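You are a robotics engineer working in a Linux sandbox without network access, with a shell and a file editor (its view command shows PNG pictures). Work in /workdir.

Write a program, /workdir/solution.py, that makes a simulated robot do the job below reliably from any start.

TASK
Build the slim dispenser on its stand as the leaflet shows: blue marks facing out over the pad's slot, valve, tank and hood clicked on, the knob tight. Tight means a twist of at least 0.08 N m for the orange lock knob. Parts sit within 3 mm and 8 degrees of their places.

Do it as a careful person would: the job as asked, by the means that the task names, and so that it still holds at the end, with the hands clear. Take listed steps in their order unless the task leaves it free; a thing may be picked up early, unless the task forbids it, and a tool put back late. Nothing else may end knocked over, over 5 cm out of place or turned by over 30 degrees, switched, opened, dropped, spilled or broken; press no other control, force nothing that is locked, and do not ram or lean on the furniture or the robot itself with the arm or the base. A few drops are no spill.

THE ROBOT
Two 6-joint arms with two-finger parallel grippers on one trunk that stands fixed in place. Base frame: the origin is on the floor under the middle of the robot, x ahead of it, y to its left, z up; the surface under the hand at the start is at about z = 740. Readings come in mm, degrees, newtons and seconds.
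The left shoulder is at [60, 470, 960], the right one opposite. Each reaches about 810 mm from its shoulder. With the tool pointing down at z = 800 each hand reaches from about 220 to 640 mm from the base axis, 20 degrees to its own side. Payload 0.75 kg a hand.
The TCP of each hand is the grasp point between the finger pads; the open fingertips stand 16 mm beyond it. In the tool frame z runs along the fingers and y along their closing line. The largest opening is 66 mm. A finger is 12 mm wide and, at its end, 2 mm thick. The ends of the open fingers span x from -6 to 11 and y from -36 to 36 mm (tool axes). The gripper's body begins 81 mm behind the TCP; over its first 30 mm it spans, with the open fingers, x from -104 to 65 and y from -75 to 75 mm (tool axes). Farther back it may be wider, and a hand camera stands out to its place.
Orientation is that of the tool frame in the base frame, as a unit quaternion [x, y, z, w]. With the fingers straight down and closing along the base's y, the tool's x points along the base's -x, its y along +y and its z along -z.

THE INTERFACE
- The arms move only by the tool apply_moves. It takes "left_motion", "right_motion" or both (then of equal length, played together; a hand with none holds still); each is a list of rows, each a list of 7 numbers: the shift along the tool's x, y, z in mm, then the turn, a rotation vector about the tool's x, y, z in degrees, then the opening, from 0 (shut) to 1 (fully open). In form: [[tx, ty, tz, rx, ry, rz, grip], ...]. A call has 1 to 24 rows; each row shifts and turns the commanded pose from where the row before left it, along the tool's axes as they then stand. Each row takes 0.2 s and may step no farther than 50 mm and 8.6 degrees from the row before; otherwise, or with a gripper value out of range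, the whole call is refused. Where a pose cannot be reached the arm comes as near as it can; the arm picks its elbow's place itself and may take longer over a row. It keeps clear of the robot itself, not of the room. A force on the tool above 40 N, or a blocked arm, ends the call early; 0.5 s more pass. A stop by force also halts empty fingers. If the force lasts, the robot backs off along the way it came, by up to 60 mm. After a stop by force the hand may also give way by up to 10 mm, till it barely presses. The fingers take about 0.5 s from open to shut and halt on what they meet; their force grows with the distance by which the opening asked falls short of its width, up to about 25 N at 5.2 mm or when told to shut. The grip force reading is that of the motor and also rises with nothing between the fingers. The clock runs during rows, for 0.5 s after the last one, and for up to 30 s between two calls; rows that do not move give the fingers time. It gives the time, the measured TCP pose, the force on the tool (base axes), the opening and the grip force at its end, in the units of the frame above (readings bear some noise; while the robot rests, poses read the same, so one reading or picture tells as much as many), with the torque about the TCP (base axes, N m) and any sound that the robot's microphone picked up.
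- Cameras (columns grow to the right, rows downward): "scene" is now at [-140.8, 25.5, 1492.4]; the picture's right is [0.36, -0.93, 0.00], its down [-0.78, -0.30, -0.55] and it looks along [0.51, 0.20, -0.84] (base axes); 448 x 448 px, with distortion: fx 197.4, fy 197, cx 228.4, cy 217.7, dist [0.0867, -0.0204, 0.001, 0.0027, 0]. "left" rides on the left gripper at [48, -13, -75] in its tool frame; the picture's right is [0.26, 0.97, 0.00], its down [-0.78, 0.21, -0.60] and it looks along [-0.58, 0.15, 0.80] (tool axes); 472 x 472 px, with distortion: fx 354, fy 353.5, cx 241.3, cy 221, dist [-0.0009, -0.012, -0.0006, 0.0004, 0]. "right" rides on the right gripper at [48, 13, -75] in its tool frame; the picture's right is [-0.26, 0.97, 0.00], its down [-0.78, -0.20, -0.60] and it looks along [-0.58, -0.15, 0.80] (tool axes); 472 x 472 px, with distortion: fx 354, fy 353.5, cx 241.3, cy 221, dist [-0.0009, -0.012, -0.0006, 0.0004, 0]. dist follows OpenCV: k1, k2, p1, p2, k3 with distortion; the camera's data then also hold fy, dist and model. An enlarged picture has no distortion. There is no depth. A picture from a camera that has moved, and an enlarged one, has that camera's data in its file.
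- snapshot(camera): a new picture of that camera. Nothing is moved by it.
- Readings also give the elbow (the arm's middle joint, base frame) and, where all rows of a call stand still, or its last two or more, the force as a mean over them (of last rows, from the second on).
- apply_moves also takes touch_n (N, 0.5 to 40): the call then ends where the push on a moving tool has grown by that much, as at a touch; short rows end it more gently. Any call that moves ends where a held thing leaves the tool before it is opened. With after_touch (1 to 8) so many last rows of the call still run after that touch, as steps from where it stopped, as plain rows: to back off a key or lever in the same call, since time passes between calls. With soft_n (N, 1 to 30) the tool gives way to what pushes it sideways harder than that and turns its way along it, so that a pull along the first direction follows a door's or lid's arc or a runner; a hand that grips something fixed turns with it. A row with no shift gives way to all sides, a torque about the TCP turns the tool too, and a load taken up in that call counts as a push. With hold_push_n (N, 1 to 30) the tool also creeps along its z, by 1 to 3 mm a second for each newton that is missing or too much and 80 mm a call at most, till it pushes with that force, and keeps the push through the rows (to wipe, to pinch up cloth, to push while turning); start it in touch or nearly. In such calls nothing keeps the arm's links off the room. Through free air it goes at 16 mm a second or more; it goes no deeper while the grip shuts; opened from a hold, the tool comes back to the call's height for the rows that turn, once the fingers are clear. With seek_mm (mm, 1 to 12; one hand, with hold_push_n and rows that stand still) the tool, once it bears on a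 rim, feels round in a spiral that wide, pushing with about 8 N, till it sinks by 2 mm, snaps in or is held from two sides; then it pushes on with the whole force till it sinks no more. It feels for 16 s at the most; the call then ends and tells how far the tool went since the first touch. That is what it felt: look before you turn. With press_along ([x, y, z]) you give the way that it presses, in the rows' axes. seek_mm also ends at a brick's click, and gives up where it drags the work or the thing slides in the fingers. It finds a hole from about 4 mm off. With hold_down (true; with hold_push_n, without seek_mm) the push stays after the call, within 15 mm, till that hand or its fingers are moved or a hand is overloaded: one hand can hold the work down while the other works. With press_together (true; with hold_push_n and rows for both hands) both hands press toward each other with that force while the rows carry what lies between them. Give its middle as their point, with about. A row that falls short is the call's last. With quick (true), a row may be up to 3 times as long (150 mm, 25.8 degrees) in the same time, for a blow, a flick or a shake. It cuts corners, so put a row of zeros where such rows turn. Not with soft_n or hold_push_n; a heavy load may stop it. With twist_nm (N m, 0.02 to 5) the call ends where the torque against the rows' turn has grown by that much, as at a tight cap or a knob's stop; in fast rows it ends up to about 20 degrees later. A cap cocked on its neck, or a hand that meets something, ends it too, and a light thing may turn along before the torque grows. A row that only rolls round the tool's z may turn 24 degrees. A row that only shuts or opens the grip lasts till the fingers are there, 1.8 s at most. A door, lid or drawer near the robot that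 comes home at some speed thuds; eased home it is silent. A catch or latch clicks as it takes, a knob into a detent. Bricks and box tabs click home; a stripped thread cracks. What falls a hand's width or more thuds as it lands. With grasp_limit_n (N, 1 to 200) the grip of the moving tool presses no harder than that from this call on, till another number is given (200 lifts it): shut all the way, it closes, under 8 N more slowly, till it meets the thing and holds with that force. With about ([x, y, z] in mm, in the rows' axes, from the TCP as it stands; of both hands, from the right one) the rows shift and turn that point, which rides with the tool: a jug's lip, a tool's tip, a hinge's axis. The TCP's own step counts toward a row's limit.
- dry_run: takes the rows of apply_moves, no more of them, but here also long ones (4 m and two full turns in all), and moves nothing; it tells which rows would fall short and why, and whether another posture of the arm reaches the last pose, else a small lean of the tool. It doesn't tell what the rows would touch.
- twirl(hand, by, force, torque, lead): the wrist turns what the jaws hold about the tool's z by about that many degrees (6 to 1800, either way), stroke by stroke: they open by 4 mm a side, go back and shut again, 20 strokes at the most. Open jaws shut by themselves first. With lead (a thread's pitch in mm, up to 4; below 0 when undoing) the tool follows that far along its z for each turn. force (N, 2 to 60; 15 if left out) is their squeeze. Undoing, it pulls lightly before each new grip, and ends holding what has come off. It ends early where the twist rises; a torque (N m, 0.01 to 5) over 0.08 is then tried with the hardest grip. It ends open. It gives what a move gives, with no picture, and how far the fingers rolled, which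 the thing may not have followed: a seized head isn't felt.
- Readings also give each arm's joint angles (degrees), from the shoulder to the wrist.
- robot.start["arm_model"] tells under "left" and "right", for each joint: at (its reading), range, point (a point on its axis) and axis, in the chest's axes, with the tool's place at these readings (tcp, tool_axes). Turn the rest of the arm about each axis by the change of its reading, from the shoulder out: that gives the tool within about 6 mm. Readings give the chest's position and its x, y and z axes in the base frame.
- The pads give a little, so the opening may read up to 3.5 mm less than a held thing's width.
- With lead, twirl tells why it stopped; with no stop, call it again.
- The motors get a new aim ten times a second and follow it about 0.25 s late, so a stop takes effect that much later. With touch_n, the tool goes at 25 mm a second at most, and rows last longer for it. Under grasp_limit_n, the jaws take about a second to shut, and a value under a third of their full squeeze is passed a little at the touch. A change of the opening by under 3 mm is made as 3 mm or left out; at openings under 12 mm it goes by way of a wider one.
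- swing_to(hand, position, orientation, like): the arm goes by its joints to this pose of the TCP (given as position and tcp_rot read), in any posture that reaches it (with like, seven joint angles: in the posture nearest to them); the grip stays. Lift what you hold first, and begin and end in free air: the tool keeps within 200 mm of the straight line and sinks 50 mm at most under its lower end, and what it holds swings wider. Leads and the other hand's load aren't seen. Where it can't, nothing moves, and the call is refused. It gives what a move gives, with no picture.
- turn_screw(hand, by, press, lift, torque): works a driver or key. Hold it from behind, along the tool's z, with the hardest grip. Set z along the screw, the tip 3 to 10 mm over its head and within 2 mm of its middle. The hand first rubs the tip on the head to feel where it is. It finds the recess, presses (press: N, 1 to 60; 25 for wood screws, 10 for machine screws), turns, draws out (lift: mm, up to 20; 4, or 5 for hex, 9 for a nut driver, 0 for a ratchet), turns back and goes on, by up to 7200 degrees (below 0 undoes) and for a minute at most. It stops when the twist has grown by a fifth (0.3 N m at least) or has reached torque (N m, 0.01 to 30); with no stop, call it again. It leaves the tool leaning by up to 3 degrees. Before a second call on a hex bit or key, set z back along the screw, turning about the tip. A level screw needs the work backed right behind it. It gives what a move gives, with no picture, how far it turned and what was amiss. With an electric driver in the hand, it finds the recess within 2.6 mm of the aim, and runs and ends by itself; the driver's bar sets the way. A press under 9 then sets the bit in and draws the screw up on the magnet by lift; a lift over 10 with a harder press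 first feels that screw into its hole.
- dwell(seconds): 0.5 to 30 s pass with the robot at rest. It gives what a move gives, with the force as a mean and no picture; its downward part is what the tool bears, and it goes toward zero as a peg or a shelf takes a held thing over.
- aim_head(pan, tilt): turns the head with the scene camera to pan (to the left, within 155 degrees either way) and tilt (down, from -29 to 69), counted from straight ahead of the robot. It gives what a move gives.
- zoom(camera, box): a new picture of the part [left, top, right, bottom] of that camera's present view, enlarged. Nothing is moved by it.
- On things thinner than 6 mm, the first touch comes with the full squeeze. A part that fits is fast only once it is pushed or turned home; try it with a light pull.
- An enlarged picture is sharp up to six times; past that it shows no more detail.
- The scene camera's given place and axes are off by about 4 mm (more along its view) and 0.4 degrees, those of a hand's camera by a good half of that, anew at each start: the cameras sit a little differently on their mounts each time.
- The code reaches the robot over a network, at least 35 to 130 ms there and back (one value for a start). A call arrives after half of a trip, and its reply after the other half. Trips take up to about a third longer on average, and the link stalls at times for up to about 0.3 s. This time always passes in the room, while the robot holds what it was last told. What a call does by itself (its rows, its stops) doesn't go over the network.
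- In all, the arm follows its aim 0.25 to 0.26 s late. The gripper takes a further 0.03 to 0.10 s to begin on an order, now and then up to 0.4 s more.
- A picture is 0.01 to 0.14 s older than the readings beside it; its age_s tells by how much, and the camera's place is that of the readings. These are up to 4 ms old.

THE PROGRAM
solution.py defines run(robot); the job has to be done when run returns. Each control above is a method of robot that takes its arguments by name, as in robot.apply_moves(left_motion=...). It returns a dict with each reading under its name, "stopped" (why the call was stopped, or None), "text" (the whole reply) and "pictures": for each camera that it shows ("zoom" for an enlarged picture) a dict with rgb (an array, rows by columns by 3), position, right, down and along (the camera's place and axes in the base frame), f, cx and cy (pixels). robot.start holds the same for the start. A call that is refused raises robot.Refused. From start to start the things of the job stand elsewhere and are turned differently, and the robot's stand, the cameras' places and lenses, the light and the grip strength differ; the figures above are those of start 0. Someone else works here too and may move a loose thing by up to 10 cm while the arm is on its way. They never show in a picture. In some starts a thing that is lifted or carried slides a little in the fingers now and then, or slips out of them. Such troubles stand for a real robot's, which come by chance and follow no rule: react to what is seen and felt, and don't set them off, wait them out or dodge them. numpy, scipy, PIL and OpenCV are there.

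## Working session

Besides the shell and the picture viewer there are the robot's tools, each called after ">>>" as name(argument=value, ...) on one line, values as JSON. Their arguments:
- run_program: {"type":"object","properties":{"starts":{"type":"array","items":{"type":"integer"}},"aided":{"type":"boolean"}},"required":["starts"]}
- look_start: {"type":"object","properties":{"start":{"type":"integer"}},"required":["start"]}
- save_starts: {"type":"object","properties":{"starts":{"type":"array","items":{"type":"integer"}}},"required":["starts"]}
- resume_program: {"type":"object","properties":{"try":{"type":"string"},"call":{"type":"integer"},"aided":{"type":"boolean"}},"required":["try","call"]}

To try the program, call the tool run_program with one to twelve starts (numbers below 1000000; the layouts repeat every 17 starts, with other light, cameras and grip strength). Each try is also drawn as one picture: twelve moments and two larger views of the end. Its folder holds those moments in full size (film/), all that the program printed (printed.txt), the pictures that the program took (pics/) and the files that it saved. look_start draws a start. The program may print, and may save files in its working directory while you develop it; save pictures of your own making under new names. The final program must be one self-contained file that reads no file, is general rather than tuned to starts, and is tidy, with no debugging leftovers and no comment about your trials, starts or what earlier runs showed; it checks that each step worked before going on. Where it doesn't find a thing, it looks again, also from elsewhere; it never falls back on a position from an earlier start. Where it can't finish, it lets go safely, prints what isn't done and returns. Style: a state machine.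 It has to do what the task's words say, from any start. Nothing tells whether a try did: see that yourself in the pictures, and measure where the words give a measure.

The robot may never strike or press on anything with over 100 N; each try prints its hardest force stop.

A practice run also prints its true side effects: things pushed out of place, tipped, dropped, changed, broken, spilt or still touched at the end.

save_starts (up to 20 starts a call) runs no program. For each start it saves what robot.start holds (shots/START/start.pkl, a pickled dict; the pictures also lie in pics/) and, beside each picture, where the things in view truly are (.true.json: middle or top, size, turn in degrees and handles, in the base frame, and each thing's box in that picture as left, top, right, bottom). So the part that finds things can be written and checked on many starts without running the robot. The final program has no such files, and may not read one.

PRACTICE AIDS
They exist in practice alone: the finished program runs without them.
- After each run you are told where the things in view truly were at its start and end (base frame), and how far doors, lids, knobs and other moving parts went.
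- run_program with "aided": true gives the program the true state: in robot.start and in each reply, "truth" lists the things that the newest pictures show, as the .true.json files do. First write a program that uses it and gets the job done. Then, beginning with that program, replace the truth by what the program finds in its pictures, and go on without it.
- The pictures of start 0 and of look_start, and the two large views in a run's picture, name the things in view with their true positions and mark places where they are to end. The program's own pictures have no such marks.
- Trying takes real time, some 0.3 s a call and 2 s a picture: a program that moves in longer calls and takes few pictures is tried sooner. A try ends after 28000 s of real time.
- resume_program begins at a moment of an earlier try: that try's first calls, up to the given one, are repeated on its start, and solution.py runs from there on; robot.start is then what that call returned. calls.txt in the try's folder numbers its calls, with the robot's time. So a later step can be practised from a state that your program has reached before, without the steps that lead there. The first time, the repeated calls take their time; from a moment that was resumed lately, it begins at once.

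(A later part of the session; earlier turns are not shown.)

>>> run_program(starts=[69,70,71,72,73,74,75,76,77,78,79,80], aided=true)

```text
start 69: the program ran to its end; ended at 1258 s after 804 calls; force stops 0; side effects: none; picture: runs/064_start69/film.png
truly, at the start (base frame, mm): white nozzle middle [345.0, -232.0, 760.0], turned 177.0 degrees; blue pump middle [425.0, -200.0, 784.0], turned -90.0 degrees; grey push pad middle [535.0, -155.0, 775.0], turned -90.0 degrees; yellow strainer middle [549.0, -77.0, 758.0], turned -44.0 degrees; red valve middle [425.0, -250.0, 776.0], turned -90.0 degrees; dispenser tank body middle [422.0, 249.0, 768.0], turned 97.0 degrees; tank hood middle [537.0, 294.0, 757.0], turned 67.0 degrees; orange lock knob middle [393.0, 126.0, 747.0], turned -116.0 degrees; dispenser leaflet middle [695.0, 61.0, 873.0], turned -88.0 degrees
truly, at the end (base frame, mm): grey push pad middle [479.0, -10.0, 807.0], turned -90.0 degrees; dispenser tank body middle [520.0, -10.0, 852.0], turned -91.0 degrees; tank hood middle [520.0, -10.0, 935.0], turned 89.0 degrees; orange lock knob middle [520.0, -10.0, 950.0], turned -32.0 degrees; chrome push cap middle [540.0, 640.0, 861.0], turned -90.0 degrees; blue cartridge middle [500.0, 470.0, 772.0], turned -90.0 degrees
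truly, parts that move: light switch rocker turns from -7 (shut) to 7 (open) degrees: 7 at the start, 7 to 7 on the way, 7 at the end
The dispenser is built.
snaps 5 pops 2 unheard 0 twists [0.16, 0.09, 0.16] strokes 26 3

start 70: the program ran to its end; ended at 1248 s after 1049 calls; force stops 0; side effects: none; picture: runs/064_start70/film.png
truly, at the start (base frame, mm): white nozzle middle [371.0, 28.0, 760.0], turned 140.0 degrees; blue pump middle [375.0, -150.0, 784.0], turned -90.0 degrees; grey push pad middle [485.0, -105.0, 775.0], turned -90.0 degrees; yellow strainer middle [548.0, -35.0, 758.0], turned 92.0 degrees; red valve middle [375.0, -200.0, 776.0], turned -90.0 degrees; dispenser tank body middle [491.0, 191.0, 768.0], turned 64.0 degrees; tank hood middle [577.0, 357.0, 757.0], turned -77.0 degrees; orange lock knob middle [370.0, 106.0, 747.0], turned 50.0 degrees; dispenser leaflet middle [695.0, 38.0, 873.0], turned -90.0 degrees
truly, at the end (base frame, mm): white nozzle middle [470.0, 40.0, 782.0], turned 131.0 degrees; grey push pad middle [427.0, 40.0, 808.0], turned -90.0 degrees; dispenser tank body middle [470.0, 40.0, 852.0], turned -91.0 degrees; tank hood middle [470.0, 40.0, 935.0], turned -91.0 degrees; orange lock knob middle [470.0, 40.0, 950.0], turned 125.0 degrees; blue cartridge middle [450.0, 520.0, 772.0], turned -90.0 degrees; chrome push cap middle [490.0, 690.0, 861.0], turned -90.0 degrees
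truly, parts that move: light switch rocker turns from -7 (shut) to 7 (open) degrees: 7 at the start, 7 to 7 on the way, 7 at the end
The dispenser is built.
snaps 5 pops 2 unheard 0 twists [0.08, 0.07, 0.11, 0.13, 0.15, 0.16] strokes 21 6
SETBACKS | insert:the hood does not go in

start 71: the program ran to its end; ended at 1209 s after 565 calls; force stops 0; side effects: sd tank on the floor; picture: runs/064_start71/film.png
truly, at the start (base frame, mm): white nozzle middle [583.0, -214.0, 760.0], turned 34.0 degrees; blue pump middle [425.0, -200.0, 784.0], turned -90.0 degrees; grey push pad middle [535.0, -155.0, 775.0], turned -90.0 degrees; yellow strainer middle [414.0, -81.0, 758.0], turned 160.0 degrees; red valve middle [425.0, -250.0, 776.0], turned -90.0 degrees; dispenser tank body middle [376.0, 305.0, 768.0], turned -2.0 degrees; tank hood middle [507.0, 302.0, 757.0], turned 7.0 degrees; orange lock knob middle [357.0, 119.0, 747.0], turned 76.0 degrees
truly, at the end (base frame, mm): white nozzle middle [520.0, -10.0, 782.0], turned 33.0 degrees; blue pump middle [521.0, -9.0, 812.0], turned 172.0 degrees; grey push pad middle [535.0, -155.0, 775.0], turned -90.0 degrees; yellow strainer middle [414.0, -81.0, 758.0], turned 160.0 degrees; red valve middle [521.0, -9.0, 832.0], turned -15.0 degrees; dispenser tank body middle [312.0, 386.0, 28.0], turned 71.0 degrees; tank hood middle [507.0, 302.0, 757.0], turned 7.0 degrees; orange lock knob middle [357.0, 119.0, 747.0], turned 76.0 degrees; chrome push cap middle [540.0, 640.0, 861.0], turned -90.0 degrees; blue cartridge middle [500.0, 470.0, 772.0], turned -90.0 degrees
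Not fitted: tank, pad, strainer, hood, knob; the tank is nowhere to be seen.
snaps 1 pops 0 unheard 0 twists [] strokes 0 0
SETBACKS | grasp:the fingers missed the tank | carry:the tank slipped | scout:the tank is nowhere to be seen | scout:the tank is nowhere to be seen | scout:the tank is nowhere to be seen | scout:the tank is nowhere to be seen | scout:the tank is nowhere to be seen | scout:the tank is nowhere to be seen | scout:the tank is nowhere to be seen | scout:the tank is nowhere to be seen

start 72: the program ran to its end; ended at 1691 s after 915 calls; force stops 0; side effects: none; picture: runs/064_start72/film.png
truly, at the start (base frame, mm): white nozzle middle [330.0, -211.0, 760.0], turned 49.0 degrees; blue pump middle [325.0, -100.0, 784.0], turned -90.0 degrees; grey push pad middle [435.0, -55.0, 775.0], turned -90.0 degrees; yellow strainer middle [293.0, 27.0, 758.0], turned -18.0 degrees; red valve middle [325.0, -150.0, 776.0], turned -90.0 degrees; dispenser tank body middle [340.0, 264.0, 768.0], turned 67.0 degrees; tank hood middle [306.0, 119.0, 757.0], turned 44.0 degrees; orange lock knob middle [465.0, 206.0, 747.0], turned -160.0 degrees; dispenser leaflet middle [639.0, 90.0, 873.0], turned -90.0 degrees
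truly, at the end (base frame, mm): grey push pad middle [379.0, 90.0, 807.0], turned -89.0 degrees; dispenser tank body middle [420.0, 90.0, 852.0], turned -89.0 degrees; tank hood middle [420.0, 90.0, 935.0], turned 91.0 degrees; orange lock knob middle [420.0, 90.0, 950.0], turned -32.0 degrees; blue cartridge middle [400.0, 570.0, 772.0], turned -90.0 degrees; chrome push cap middle [440.0, 740.0, 861.0], turned -90.0 degrees
truly, parts that move: light switch rocker turns from -7 (shut) to 7 (open) degrees: 7 at the start, 7 to 7 on the way, 7 at the end
The dispenser is built.
snaps 5 pops 2 unheard 0 twists [0.1, 0.14, 0.13, 0.14, 0.18, 0.18] strokes 16 7
SETBACKS | approach:the nozzle is not where it was | approach:the nozzle is not where it was | lift:the tank slipped | approach:the tank is not where it was | slid hood 0.71>0.82 1mm

start 73: the program did not end by itself; ended at 408 s after 392 calls; force stops 0; side effects: none; picture: runs/064_start73/film.png
truly, at the start (base frame, mm): white nozzle middle [510.0, -242.0, 760.0], turned 144.0 degrees; blue pump middle [425.0, -200.0, 784.0], turned -90.0 degrees; grey push pad middle [535.0, -155.0, 775.0], turned -90.0 degrees; yellow strainer middle [701.0, 288.0, 758.0], turned 122.0 degrees; red valve middle [425.0, -250.0, 776.0], turned -90.0 degrees; dispenser tank body middle [387.0, 56.0, 768.0], turned -179.0 degrees; tank hood middle [405.0, 367.0, 757.0], turned 54.0 degrees; orange lock knob middle [513.0, 100.0, 747.0], turned 19.0 degrees; dispenser leaflet middle [700.0, 9.0, 873.0], turned -95.0 degrees
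truly, at the end (base frame, mm): grey push pad middle [477.0, -10.0, 808.0], turned -90.0 degrees; yellow strainer middle [520.0, -10.0, 919.0], turned 105.0 degrees; dispenser tank body middle [520.0, -10.0, 852.0], turned -90.0 degrees; tank hood middle [405.0, 367.0, 757.0], turned 54.0 degrees; orange lock knob middle [513.0, 100.0, 747.0], turned 19.0 degrees; chrome push cap middle [540.0, 640.0, 861.0], turned -90.0 degrees; blue cartridge middle [500.0, 470.0, 772.0], turned -90.0 degrees
truly, parts that move: light switch rocker turns from -7 (shut) to 7 (open) degrees: 7 at the start, 7 to 7 on the way, 7 at the end

start 74: the program ran to its end; ended at 1323 s after 543 calls; force stops 0; side effects: pt cartridge tipped; pt cartridge was pushed out of place; picture: runs/064_start74/film.png
truly, at the start (base frame, mm): white nozzle middle [253.0, 210.0, 760.0], turned -94.0 degrees; blue pump middle [325.0, -100.0, 784.0], turned -90.0 degrees; grey push pad middle [435.0, -55.0, 775.0], turned -90.0 degrees; yellow strainer middle [500.0, 15.0, 758.0], turned 102.0 degrees; red valve middle [325.0, -150.0, 776.0], turned -90.0 degrees; dispenser tank body middle [282.0, 368.0, 768.0], turned 73.0 degrees; tank hood middle [336.0, 216.0, 757.0], turned -122.0 degrees; orange lock knob middle [321.0, 37.0, 747.0], turned -151.0 degrees; dispenser leaflet middle [639.0, 90.0, 873.0], turned -90.0 degrees; blue cartridge middle [400.0, 570.0, 772.0], turned -90.0 degrees
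truly, at the end (base frame, mm): blue pump middle [420.0, 89.0, 812.0], turned -122.0 degrees; grey push pad middle [435.0, -55.0, 775.0], turned -90.0 degrees; yellow strainer middle [500.0, 15.0, 758.0], turned 102.0 degrees; red valve middle [420.0, 89.0, 832.0], turned -162.0 degrees; dispenser tank body middle [320.0, 550.0, 773.0], turned 173.0 degrees; tank hood middle [336.0, 216.0, 757.0], turned -122.0 degrees; orange lock knob middle [321.0, 37.0, 747.0], turned -151.0 degrees; blue cartridge middle [477.0, 536.0, 755.0], turned 128.0 degrees; chrome push cap middle [440.0, 740.0, 861.0], turned -90.0 degrees
truly, parts that move: light switch rocker turns from -7 (shut) to 7 (open) degrees: 7 at the start, 7 to 7 on the way, 7 at the end
Not fitted: tank, pad, strainer, hood, knob; the tank is nowhere to be seen.
snaps 1 pops 0 unheard 0 twists [] strokes 0 0
SETBACKS | grasp:the fingers missed the tank | carry:the tank slipped | scout:the tank is nowhere to be seen | scout:the tank is nowhere to be seen | scout:the tank is nowhere to be seen | scout:the tank is nowhere to be seen | scout:the tank is nowhere to be seen | scout:the tank is nowhere to be seen | scout:the tank is nowhere to be seen | scout:the tank is nowhere to be seen

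start 75: the program ran to its end; ended at 1217 s after 728 calls; force stops 0; side effects: none; picture: runs/064_start75/film.png
truly, at the start (base frame, mm): white nozzle middle [455.0, -85.0, 760.0], turned 122.0 degrees; blue pump middle [375.0, -50.0, 784.0], turned -90.0 degrees; grey push pad middle [485.0, -5.0, 775.0], turned -90.0 degrees; yellow strainer middle [508.0, 449.0, 758.0], turned -174.0 degrees; red valve middle [375.0, -100.0, 776.0], turned -90.0 degrees; dispenser tank body middle [367.0, 116.0, 768.0], turned -81.0 degrees; tank hood middle [349.0, 324.0, 757.0], turned -92.0 degrees; orange lock knob middle [290.0, 260.0, 747.0], turned -54.0 degrees; dispenser leaflet middle [657.0, 170.0, 873.0], turned -92.0 degrees
truly, at the end (base frame, mm): grey push pad middle [429.0, 140.0, 807.0], turned -90.0 degrees; dispenser tank body middle [470.0, 140.0, 852.0], turned -90.0 degrees; tank hood middle [470.0, 140.0, 935.0], turned 90.0 degrees; orange lock knob middle [470.0, 140.0, 950.0], turned 177.0 degrees; blue cartridge middle [450.0, 620.0, 772.0], turned -90.0 degrees; chrome push cap middle [490.0, 790.0, 861.0], turned -90.0 degrees
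truly, parts that move: light switch rocker turns from -7 (shut) to 7 (open) degrees: 7 at the start, 7 to 7 on the way, 7 at the end
The dispenser is built.
snaps 3 pops 0 unheard 0 twists [0.12, 0.11, 0.12, 0.17, 0.15] strokes 18 5

start 76: the program ran to its end; ended at 1408 s after 876 calls; force stops 0; side effects: none; picture: runs/064_start76/film.png
truly, at the start (base frame, mm): white nozzle middle [282.0, -152.0, 760.0], turned -146.0 degrees; blue pump middle [325.0, -100.0, 784.0], turned -90.0 degrees; grey push pad middle [435.0, -55.0, 775.0], turned -90.0 degrees; yellow strainer middle [302.0, 195.0, 758.0], turned 159.0 degrees; red valve middle [325.0, -150.0, 776.0], turned -90.0 degrees; dispenser tank body middle [292.0, 76.0, 768.0], turned -15.0 degrees; tank hood middle [461.0, 192.0, 757.0], turned -180.0 degrees; orange lock knob middle [400.0, 227.0, 747.0], turned -161.0 degrees; dispenser leaflet middle [628.0, 104.0, 873.0], turned -88.0 degrees
truly, at the end (base frame, mm): blue pump middle [251.0, 150.0, 754.0], turned -80.0 degrees; grey push pad middle [379.0, 90.0, 807.0], turned -90.0 degrees; yellow strainer middle [420.0, 91.0, 919.0], turned -151.0 degrees; dispenser tank body middle [420.0, 90.0, 852.0], turned -91.0 degrees; tank hood middle [420.0, 90.0, 935.0], turned -91.0 degrees; orange lock knob middle [420.0, 90.0, 950.0], turned -14.0 degrees; blue cartridge middle [400.0, 570.0, 772.0], turned -90.0 degrees; chrome push cap middle [440.0, 740.0, 861.0], turned -90.0 degrees
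truly, parts that move: light switch rocker turns from -7 (shut) to 7 (open) degrees: 7 at the start, 7 to 7 on the way, 7 at the end
The dispenser is built.
snaps 5 pops 2 unheard 0 twists [0.07, 0.09, 0.09, 0.13, 0.15, 0.16] strokes 16 6
SETBACKS | grasp:the fingers missed the tank | verify:the tank is not on its seat | grasp:the fingers missed the tank

start 77: the program ran to its end; ended at 945 s after 724 calls; force stops 0; side effects: none; picture: runs/064_start77/film.png
truly, at the start (base frame, mm): white nozzle middle [439.0, -43.0, 760.0], turned -172.0 degrees; blue pump middle [375.0, -150.0, 784.0], turned -90.0 degrees; grey push pad middle [485.0, -105.0, 775.0], turned -90.0 degrees; yellow strainer middle [313.0, -133.0, 758.0], turned -160.0 degrees; red valve middle [375.0, -200.0, 776.0], turned -90.0 degrees; dispenser tank body middle [320.0, 21.0, 768.0], turned -67.0 degrees; tank hood middle [427.0, 176.0, 757.0], turned 107.0 degrees; orange lock knob middle [347.0, 181.0, 747.0], turned 20.0 degrees; dispenser leaflet middle [654.0, -47.0, 873.0], turned -88.0 degrees
truly, at the end (base frame, mm): white nozzle middle [470.0, 41.0, 782.0], turned 115.0 degrees; grey push pad middle [428.0, 40.0, 807.0], turned -91.0 degrees; dispenser tank body middle [470.0, 40.0, 852.0], turned -91.0 degrees; tank hood middle [470.0, 40.0, 935.0], turned 89.0 degrees; orange lock knob middle [470.0, 40.0, 950.0], turned 142.0 degrees; blue cartridge middle [450.0, 520.0, 772.0], turned -90.0 degrees; chrome push cap middle [490.0, 690.0, 861.0], turned -90.0 degrees
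truly, parts that move: light switch rocker turns from -7 (shut) to 7 (open) degrees: 7 at the start, 7 to 7 on the way, 7 at the end
The dispenser is built.
snaps 5 pops 2 unheard 0 twists [0.14, 0.12, 0.13, 0.17] strokes 19 4

start 78: the program ran to its end; ended at 1138 s after 846 calls; force stops 0; side effects: none; picture: runs/064_start78/film.png
truly, at the start (base frame, mm): white nozzle middle [342.0, -18.0, 749.0], turned -72.0 degrees; blue pump middle [325.0, -200.0, 784.0], turned -90.0 degrees; grey push pad middle [435.0, -155.0, 775.0], turned -90.0 degrees; yellow strainer middle [303.0, -2.0, 758.0], turned -166.0 degrees; red valve middle [325.0, -250.0, 776.0], turned -90.0 degrees; dispenser tank body middle [429.0, 86.0, 768.0], turned 3.0 degrees; tank hood middle [327.0, 317.0, 757.0], turned -164.0 degrees; orange lock knob middle [320.0, 105.0, 747.0], turned 150.0 degrees; dispenser leaflet middle [621.0, -13.0, 873.0], turned -90.0 degrees
truly, at the end (base frame, mm): white nozzle middle [420.0, -10.0, 782.0], turned 93.0 degrees; grey push pad middle [379.0, -10.0, 807.0], turned -90.0 degrees; yellow strainer middle [421.0, -10.0, 919.0], turned -132.0 degrees; dispenser tank body middle [420.0, -10.0, 852.0], turned -91.0 degrees; tank hood middle [420.0, -10.0, 935.0], turned -91.0 degrees; orange lock knob middle [420.0, -10.0, 950.0], turned -83.0 degrees; chrome push cap middle [440.0, 640.0, 861.0], turned -90.0 degrees; blue cartridge middle [400.0, 470.0, 772.0], turned -90.0 degrees; push tap leaflet middle [639.0, 640.0, 873.0], turned -90.0 degrees
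truly, parts that move: light switch rocker turns from -7 (shut) to 7 (open) degrees: 7 at the start, 7 to 7 on the way, 7 at the end
The dispenser is built.
snaps 4 pops 1 unheard 0 twists [0.15, 0.13, 0.18] strokes 19 3
SETBACKS | carry:the tank faces the wrong way

start 79: the program ran to its end; ended at 1083 s after 812 calls; force stops 0; side effects: none; picture: runs/064_start79/film.png
truly, at the start (base frame, mm): white nozzle middle [545.0, -143.0, 760.0], turned 88.0 degrees; blue pump middle [375.0, -250.0, 784.0], turned -90.0 degrees; grey push pad middle [485.0, -205.0, 775.0], turned -90.0 degrees; yellow strainer middle [405.0, -155.0, 758.0], turned -65.0 degrees; red valve middle [375.0, -300.0, 776.0], turned -90.0 degrees; dispenser tank body middle [341.0, 50.0, 768.0], turned -78.0 degrees; tank hood middle [573.0, 224.0, 757.0], turned 52.0 degrees; orange lock knob middle [477.0, 91.0, 747.0], turned -106.0 degrees; dispenser leaflet middle [689.0, -60.0, 873.0], turned -90.0 degrees; blue cartridge middle [450.0, 420.0, 772.0], turned -90.0 degrees
truly, at the end (base frame, mm): grey push pad middle [428.0, -60.0, 807.0], turned -90.0 degrees; dispenser tank body middle [470.0, -60.0, 852.0], turned -91.0 degrees; tank hood middle [470.0, -60.0, 935.0], turned 89.0 degrees; orange lock knob middle [470.0, -60.0, 950.0], turned -61.0 degrees; chrome push cap middle [490.0, 590.0, 861.0], turned -90.0 degrees; blue cartridge middle [450.0, 420.0, 772.0], turned -90.0 degrees
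truly, parts that move: light switch rocker turns from -7 (shut) to 7 (open) degrees: 7 at the start, 7 to 7 on the way, 7 at the end
The dispenser is built.
snaps 5 pops 2 unheard 0 twists [0.12, 0.12, 0.12, 0.14, 0.15, 0.14] strokes 21 7

start 80: the program ran to its end; ended at 1432 s after 920 calls; force stops 0; side effects: none; picture: runs/064_start80/film.png
truly, at the start (base frame, mm): white nozzle middle [385.0, 29.0, 760.0], turned -54.0 degrees; blue pump middle [375.0, -100.0, 784.0], turned -90.0 degrees; grey push pad middle [485.0, -55.0, 775.0], turned -90.0 degrees; yellow strainer middle [293.0, 82.0, 758.0], turned -106.0 degrees; red valve middle [375.0, -150.0, 776.0], turned -90.0 degrees; dispenser tank body middle [467.0, 187.0, 768.0], turned 12.0 degrees; tank hood middle [325.0, 230.0, 757.0], turned -51.0 degrees; orange lock knob middle [448.0, 282.0, 747.0], turned -150.0 degrees; dispenser leaflet middle [695.0, 79.0, 873.0], turned -89.0 degrees
truly, at the end (base frame, mm): white nozzle middle [470.0, 91.0, 782.0], turned -151.0 degrees; grey push pad middle [429.0, 90.0, 807.0], turned -90.0 degrees; yellow strainer middle [470.0, 91.0, 919.0], turned -149.0 degrees; dispenser tank body middle [470.0, 90.0, 852.0], turned -91.0 degrees; tank hood middle [470.0, 90.0, 935.0], turned -91.0 degrees; orange lock knob middle [470.0, 90.0, 950.0], turned -30.0 degrees; blue cartridge middle [450.0, 570.0, 772.0], turned -90.0 degrees; chrome push cap middle [490.0, 740.0, 861.0], turned -90.0 degrees
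truly, parts that move: light switch rocker turns from -7 (shut) to 7 (open) degrees: 7 at the start, 7 to 7 on the way, 7 at the end
The dispenser is built.
snaps 4 pops 1 unheard 0 twists [0.09, 0.13, 0.17, 0.18] strokes 19 4
SETBACKS | carry:the tank faces the wrong way | insert:the tank does not show in the fingers | slid pad 0.52>0.71 1mm
```

```bash
cd /workdir; tail -12 runs/064_start73/log.txt | cut -c1-200; cat runs/064_start73/printed.txt | tail -5; tail -3 runs/064_start73/calls.txt | cut -c1-200; for s in 71 74; do echo == $s; awk '/^APPROACH tank/{f=1} f{print} /slipped/{if(f)exit}' runs/064_start$s/log.txt | grep -v "None" | cut -c1-210 | tail -42; done
```

```text
      154 True tank s=0.68 p=0.94 v=0.39 d=[-0.1  0.3 -0.2 -0.2 -0.  -0.1]  seat[-0.5  0.4  0.4] [ 0.3  0.2 -0.1]
      154 True strainer s=0.72 p=0.67 v=0.60 d=[-0.1 -0.2  0.   0.2  0.3  0.1]  seat[ 0.4 -0.7 -0.2] [  0.1   0.1 -14.6]
      154 None stand 
SURVEY cpu74 #384
  t403 l19 at[ 287.3  481.9 1051.5] lag[-1.6  1.1  2.1  1.3  0.3  0.5] F[1.1 0.1 1.4] w53.8    
  t408 r20 at[ 293.7 -465.2 1052. ] lag[-1.9 -3.8  1.3 -1.2  0.2 -0.8] F[1.5 0.8 1.1] w58.9    
      stock tank 0.68 0.63
      stock pad 0.78 0.85
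      stock strainer 0.63 0.9
      155 True hood s=0.84 p=1.00 v=1.00 d=[ 0.1  0.1 -0.2 -0.1  0.2  0. ]  at[409.5 365.  756.9]
      155 True knob s=0.80 p=1.00 v=1.00 d=[-0.   0.  -0.  -0.  -0.   0.1]  at[515.6  96.1 747. ]
PLAN cpu75 #392
390 408.1 s zoom
391 408.1 s zoom
392 408.2 s zoom
== 71
      stock pump 0.66 0.69
      stock valve 0.97 0.85
      76 True tank s=0.79 p=1.00 v=1.00 d=[-0.1  1.5 -0.5 -0.  -0.2  0.7]  at[376.  309.3 767.9]
      76 True hood s=0.81 p=1.00 v=0.89 d=[ 0.  -0.1 -0.1 -0.1  0.2  0. ]  at[508.9 306.1 757. ]
      76 True pad s=0.93 p=0.98 v=0.78 d=[ 0.1 -0.1 -0.1  0.  -0.1  0.1]  at[ 537.6 -153.2  775.9]
      76 True strainer s=0.88 p=1.00 v=1.00 d=[ 0.  -0.  -0.1 -0.   0.1 -0.4]  at[416.  -79.  758.5]
      76 True knob s=0.76 p=1.00 v=1.00 d=[-0.1  0.   0.1  0.   0.  -1.4]  at[358.2 120.7 747. ]
PLAN cpu39 #212
APPROACH tank left 59 20 10.3 aside[-110.   225.    -0.7] cpu41 #212
  t225 l1 at[ 292.1  469.4 1049.4] lag[ 0.7  0.2  4.7  1.4 -0.1 -0.1] F[ 1.6 -0.1  0.8] w66.0    
  t228 l12 at[483.6 291.3 861.2] lag[ 1.6  2.3  2.2  1.  -0.5  0.2] F[-4.   1.9  0.5] w66.0    
      77 True tank s=0.73 p=1.00 v=0.56 d=[-1.   0.4 -0.1  0.1 -0.1  1.2]  at[374.9 309.6 767.9]
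GRASP cpu41 #215
  t230 l4 at[466.9 301.6 820.2] lag[-0.2  5.3 -0.1  0.9 -0.1  0.4] F[ 1.5 -0.7  0. ] w66.0    
      78 True tank s=0.88 p=1.00 v=0.49 d=[ 0.3  0.3 -0.2 -0.1  0.1  0. ]  at[374.9 309.8 767.8]
  t232 l6 at[461.8 303.1 804.5] lag[-2.8  2.6 -3.7  0.9  0.3 -0. ] F[1.  0.4 1. ] w66.0    
      79 True tank s=0.97 p=1.00 v=0.44 d=[-0.2  0.1  0.3 -0.   0.1 -0. ]  at[375.1 309.7 767.9]
  t234 l4 at[456.1 303.8 790.8] lag[-2.8  1.5 -3.5  1.   0.3 -0.3] F[1.  0.4 1. ] w66.0    
      80 True tank s=0.97 p=1.00 v=0.38 d=[-0.1 -0.   0.  -0.  -0.  -0. ]  at[375.1 309.7 767.9]
  t234 l1 at[454.9 302.9 788. ] lag[-2.7  1.3 -3.4  1.   0.3 -0.2] F[1.3 0.1 0.4] w66.0    
  t236 l1 at[454.9 302.5 787.5] lag[-2.7  1.7 -2.9  1.   0.4 -0.2] F[-0.6  0.5  3.2] w58.4  {'grasp_limit_n': 200}  
   TRUE  body(374, 305, 768, 90)
      81 True tank s=0.96 p=1.00 v=0.38 d=[-0.8 -1.1 -0.  -0.4 -0.1  0.6]  at[374.3 308.6 767.8] inhand[ 1.   0.  -0.4] [ 0.5  0.1 -0. ]
LIFT cpu42 #224
  t237 l5 at[454.7 303.  821. ] lag[ 5.7  1.4 11.9  0.6 -1.8  0.1] F[ 0.1 -0.4 -2.9] w58.4    
   TRUE  body(374, 306, 802, 90)
      82 True tank s=0.96 p=1.00 v=0.38 d=[-0.   0.  -0.   0.1 -0.   0. ]  at[374.  309.5 801.6] inhand[ 1.   0.1 -0.4] [ 0.4  0.1 -0.1]
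CARRY cpu42 #226
  t241 l5 at[425.5 316.9 917.5] lag[ 0.3  4.1  7.   0.8 -0.7  0.8] F[ 3.4 -1.5 -0.5] w58.4    
   TRUE  body(344, 321, 898, 90)
      83 True tank s=0.94 p=1.00 v=0.38 d=[-0.   0.1 -0.   0.4  0.1  0. ]  at[344.9 323.9 898.1] inhand[-0.   0.1  0.1] [-0.3  0.1 -0.1]
  t243 l5 at[394.4 333.3 950.1] lag[-1.9  0.5  1.2  1.3 -0.5  0.3] F[ 2.7 -0.4 -1. ] w58.4    
   TRUE  body(316, 336, 926, 86)
      84 True tank s=0.91 p=1.00 v=0.38 d=[ 0.  -0.1  0.  -0.3 -0.  -0. ]  at[315.7 338.1 926.6] inhand[0. 0. 0.] [-0.  0. -0.]
  t245 l5 at[391.4 336.9 927.1] lag[-0.7  1.6  0.5  1.2 -0.5  0. ] F[ 1.4 -0.3 -0.7] w58.4    
   TRUE  body(329, 348, 878, 63)
      85 True tank s=0.85 p=1.00 v=0.38 d=[-0.1 -0.   0.1 -0.2  0.2 -0. ]  at[328.4 350.1 879.2] inhand[0.  0.  0.1] [0.1 0.2 0.1]
  t247 l5 at[403.8 311.5 926.5] lag[-0.7  1.6 -1.8  1.4 -0.3 -0.5] F[ 0.4 -1.   0.9] w58.4    
   TRUE  body(377, 336, 856, 34)
      86 True tank s=0.80 p=1.00 v=0.38 d=[-1.7 -0.9 -0.2 -0.2  1.3  2.7]  at[374.6 336.3 857. ] inhand[0.4 0.1 1.4] [-1.1  2.3 -0.6]
  t249 l7 at[387.4 206.8 927.2] lag[-2.   2.3 -3.2  0.9  0.  -0.2] F[0.  0.  0.1] w0.0   stopped in row 7 (left hand): the held thing left the tool; the commanded pose is now the measured one 
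SETBACK the tank slipped
== 74
SURVEY cpu38 #203
  t230 l13 at[ 292.7  463.7 1052.7] lag[ 2.9 -0.3  4.8  1.  -0.7 -0.8] F[ 0.   1.  -2.2] w65.9    
   TRUE  body(281, 367, 768, 90)
      stock pump 0.64 0.57
      stock valve 1.0 0.81
      76 True tank s=0.81 p=0.98 v=1.00 d=[-1.4 -0.6 -0.5  0.1 -0.2  1.3]  at[283.1 373.4 767.7]
      76 True hood s=0.88 p=1.00 v=1.00 d=[ 0.1  0.  -0.2 -0.3  0.3  0. ]  at[339.4 221.5 756.9]
      76 True pad s=0.92 p=1.00 v=0.77 d=[ 0.  0. -0.  0. -0.  0.]  at[440.2 -49.6 775.6]
      76 True strainer s=0.87 p=1.00 v=1.00 d=[ 0.1 -0.  -0.2  0.1  0.1  0.3]  at[505.3  21.6 758.5]
      76 True knob s=0.74 p=1.00 v=1.00 d=[-0.1  0.   0.1  0.  -0.1 -0.5]  at[325.3  42.3 747. ]
PLAN cpu40 #210
APPROACH tank left 59 20 7.7 aside[100.  330.   -0.2] cpu42 #210
  t235 l1 at[ 293.   463.6 1053.9] lag[ 2.6 -0.2  3.6  0.8 -0.6 -0.6] F[ 0.9 -0.3 -1.8] w65.9    
  t239 l13 at[320.9 466.4 868.3] lag[-2.3  3.5 -3.5  0.6  0.8  0.7] F[ 0.5 -0.2  1.5] w65.9    
      77 True tank s=0.78 p=1.00 v=0.57 d=[-1.5 -0.9 -0.3  0.1  0.1  1.3]  at[282.1 372.6 767.7]
GRASP cpu43 #213
  t240 l4 at[311.9 456.1 825.3] lag[-2.2  1.7 -3.1  0.6  0.7 -0.3] F[ 0.7 -0.2  0.5] w65.9    
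      78 True tank s=0.87 p=1.00 v=0.48 d=[-0.1  0.3  0.3 -0.1  0.1 -0. ]  at[282.1 372.7 767.7]
  t242 l6 at[311.8 449.2 806.3] lag[-3.4  2.2 -3.2  0.6  0.8 -0.1] F[0.4 0.1 1.6] w65.9    
      79 True tank s=0.97 p=1.00 v=0.44 d=[-0.1 -0.2  0.  -0.   0.1  0. ]  at[282.1 372.6 767.7]
  t244 l3 at[309.8 446.5 795.1] lag[-3.6  2.3 -3.   0.6  0.7 -0.3] F[ 0.5 -0.1  1.4] w65.9    
      80 True tank s=0.97 p=1.00 v=0.38 d=[-0.2 -0.  -0.   0.  -0.   0. ]  at[282.  372.6 767.7]
  t245 l1 at[309.  446.1 793.1] lag[-3.3  2.3 -3.8  0.6  0.9 -0.4] F[0.4 1.9 1.3] w65.9    
  t247 l1 at[308.2 445.4 792.5] lag[-2.5  3.  -3.2  0.6  0.6 -0.1] F[-0.4 -0.3  3. ] w58.5  {'grasp_limit_n': 200}  
   TRUE  body(279, 366, 768, 90)
      81 True tank s=0.97 p=1.00 v=0.38 d=[-1.6 -1.2 -0.4  0.2 -0.1 -0.2]  at[280.5 371.5 767.3] inhand[0.3 0.  0.5] [-0.1 -0.7 -0.3]
LIFT cpu44 #222
  t249 l5 at[308.9 444.5 827.4] lag[ 3.9  3.4  3.3  0.8 -0.7 -0.2] F[ 0.   1.2 -3.9] w58.5    
   TRUE  body(280, 367, 802, 90)
      82 True tank s=0.95 p=1.00 v=0.38 d=[-0.  -0.1  0.  -0.1  0.1  0. ]  at[281.3 372.2 801.2] inhand[0.3 0.1 0.6] [-0.1 -0.7 -0.3]
CARRY cpu44 #224
  t253 l5 at[304.4 451.3 870.6] lag[ 4.1  2.9  3.6  1.2 -0.6 -0.1] F[-1.   0.3 -2.5] w58.5    
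   TRUE  body(268, 386, 834, 81)
      83 True tank s=0.89 p=1.00 v=0.38 d=[ 0.1  0.1 -0.3  0.  -0.  -0. ]  at[269.1 390.8 833.4] inhand[-0.1 -0.1  0.2] [ 0.  -0.1  0. ]
  t255 l5 at[317.2 469.2 888.6] lag[ 3.8  2.4  4.5  0.8 -0.7 -0.2] F[ 0.8  0.2 -2.4] w58.5    
   TRUE  body(277, 426, 836, 64)
      84 True tank s=0.83 p=1.00 v=0.38 d=[-0.   0.   0.   0.1  0.1  0. ]  at[278.  430.4 834.8] inhand[-0.1 -0.1  0.2] [-0.  -0.1 -0. ]
  t257 l5 at[352.6 479.1 926.9] lag[ 4.1  2.5  5.6  0.7 -1.  -0.1] F[-0.2 -0.3 -2.7] w58.5    
   TRUE  body(321, 459, 861, 45)
      85 True tank s=0.93 p=1.00 v=0.38 d=[-0.3 -0.4  0.3 -0.3  0.2  0. ]  at[321.5 463.3 860.6] inhand[-0.  -0.   0.1] [0.  0.2 0. ]
  t259 l5 at[400.8 468.1 989.1] lag[ 3.6  0.3  6.2  0.5 -1.2 -0.2] F[ 0.6 -0.1 -1.2] w0.0   stopped in row 5 (left hand): the held thing left the tool; the commanded pose is now the measured one 
SETBACK the tank slipped
```

```bash
cd /workdir; wc -l src/*.py
```

```text
   231 src/a_geom.py
   173 src/b_things.py
   337 src/c_vision.py
    71 src/d_kin.py
   166 src/e_arm.py
   139 src/f_belief.py
   205 src/g_hand.py
   312 src/h_world.py
   288 src/i_plan.py
   515 src/k_build.py
  2437 total
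```

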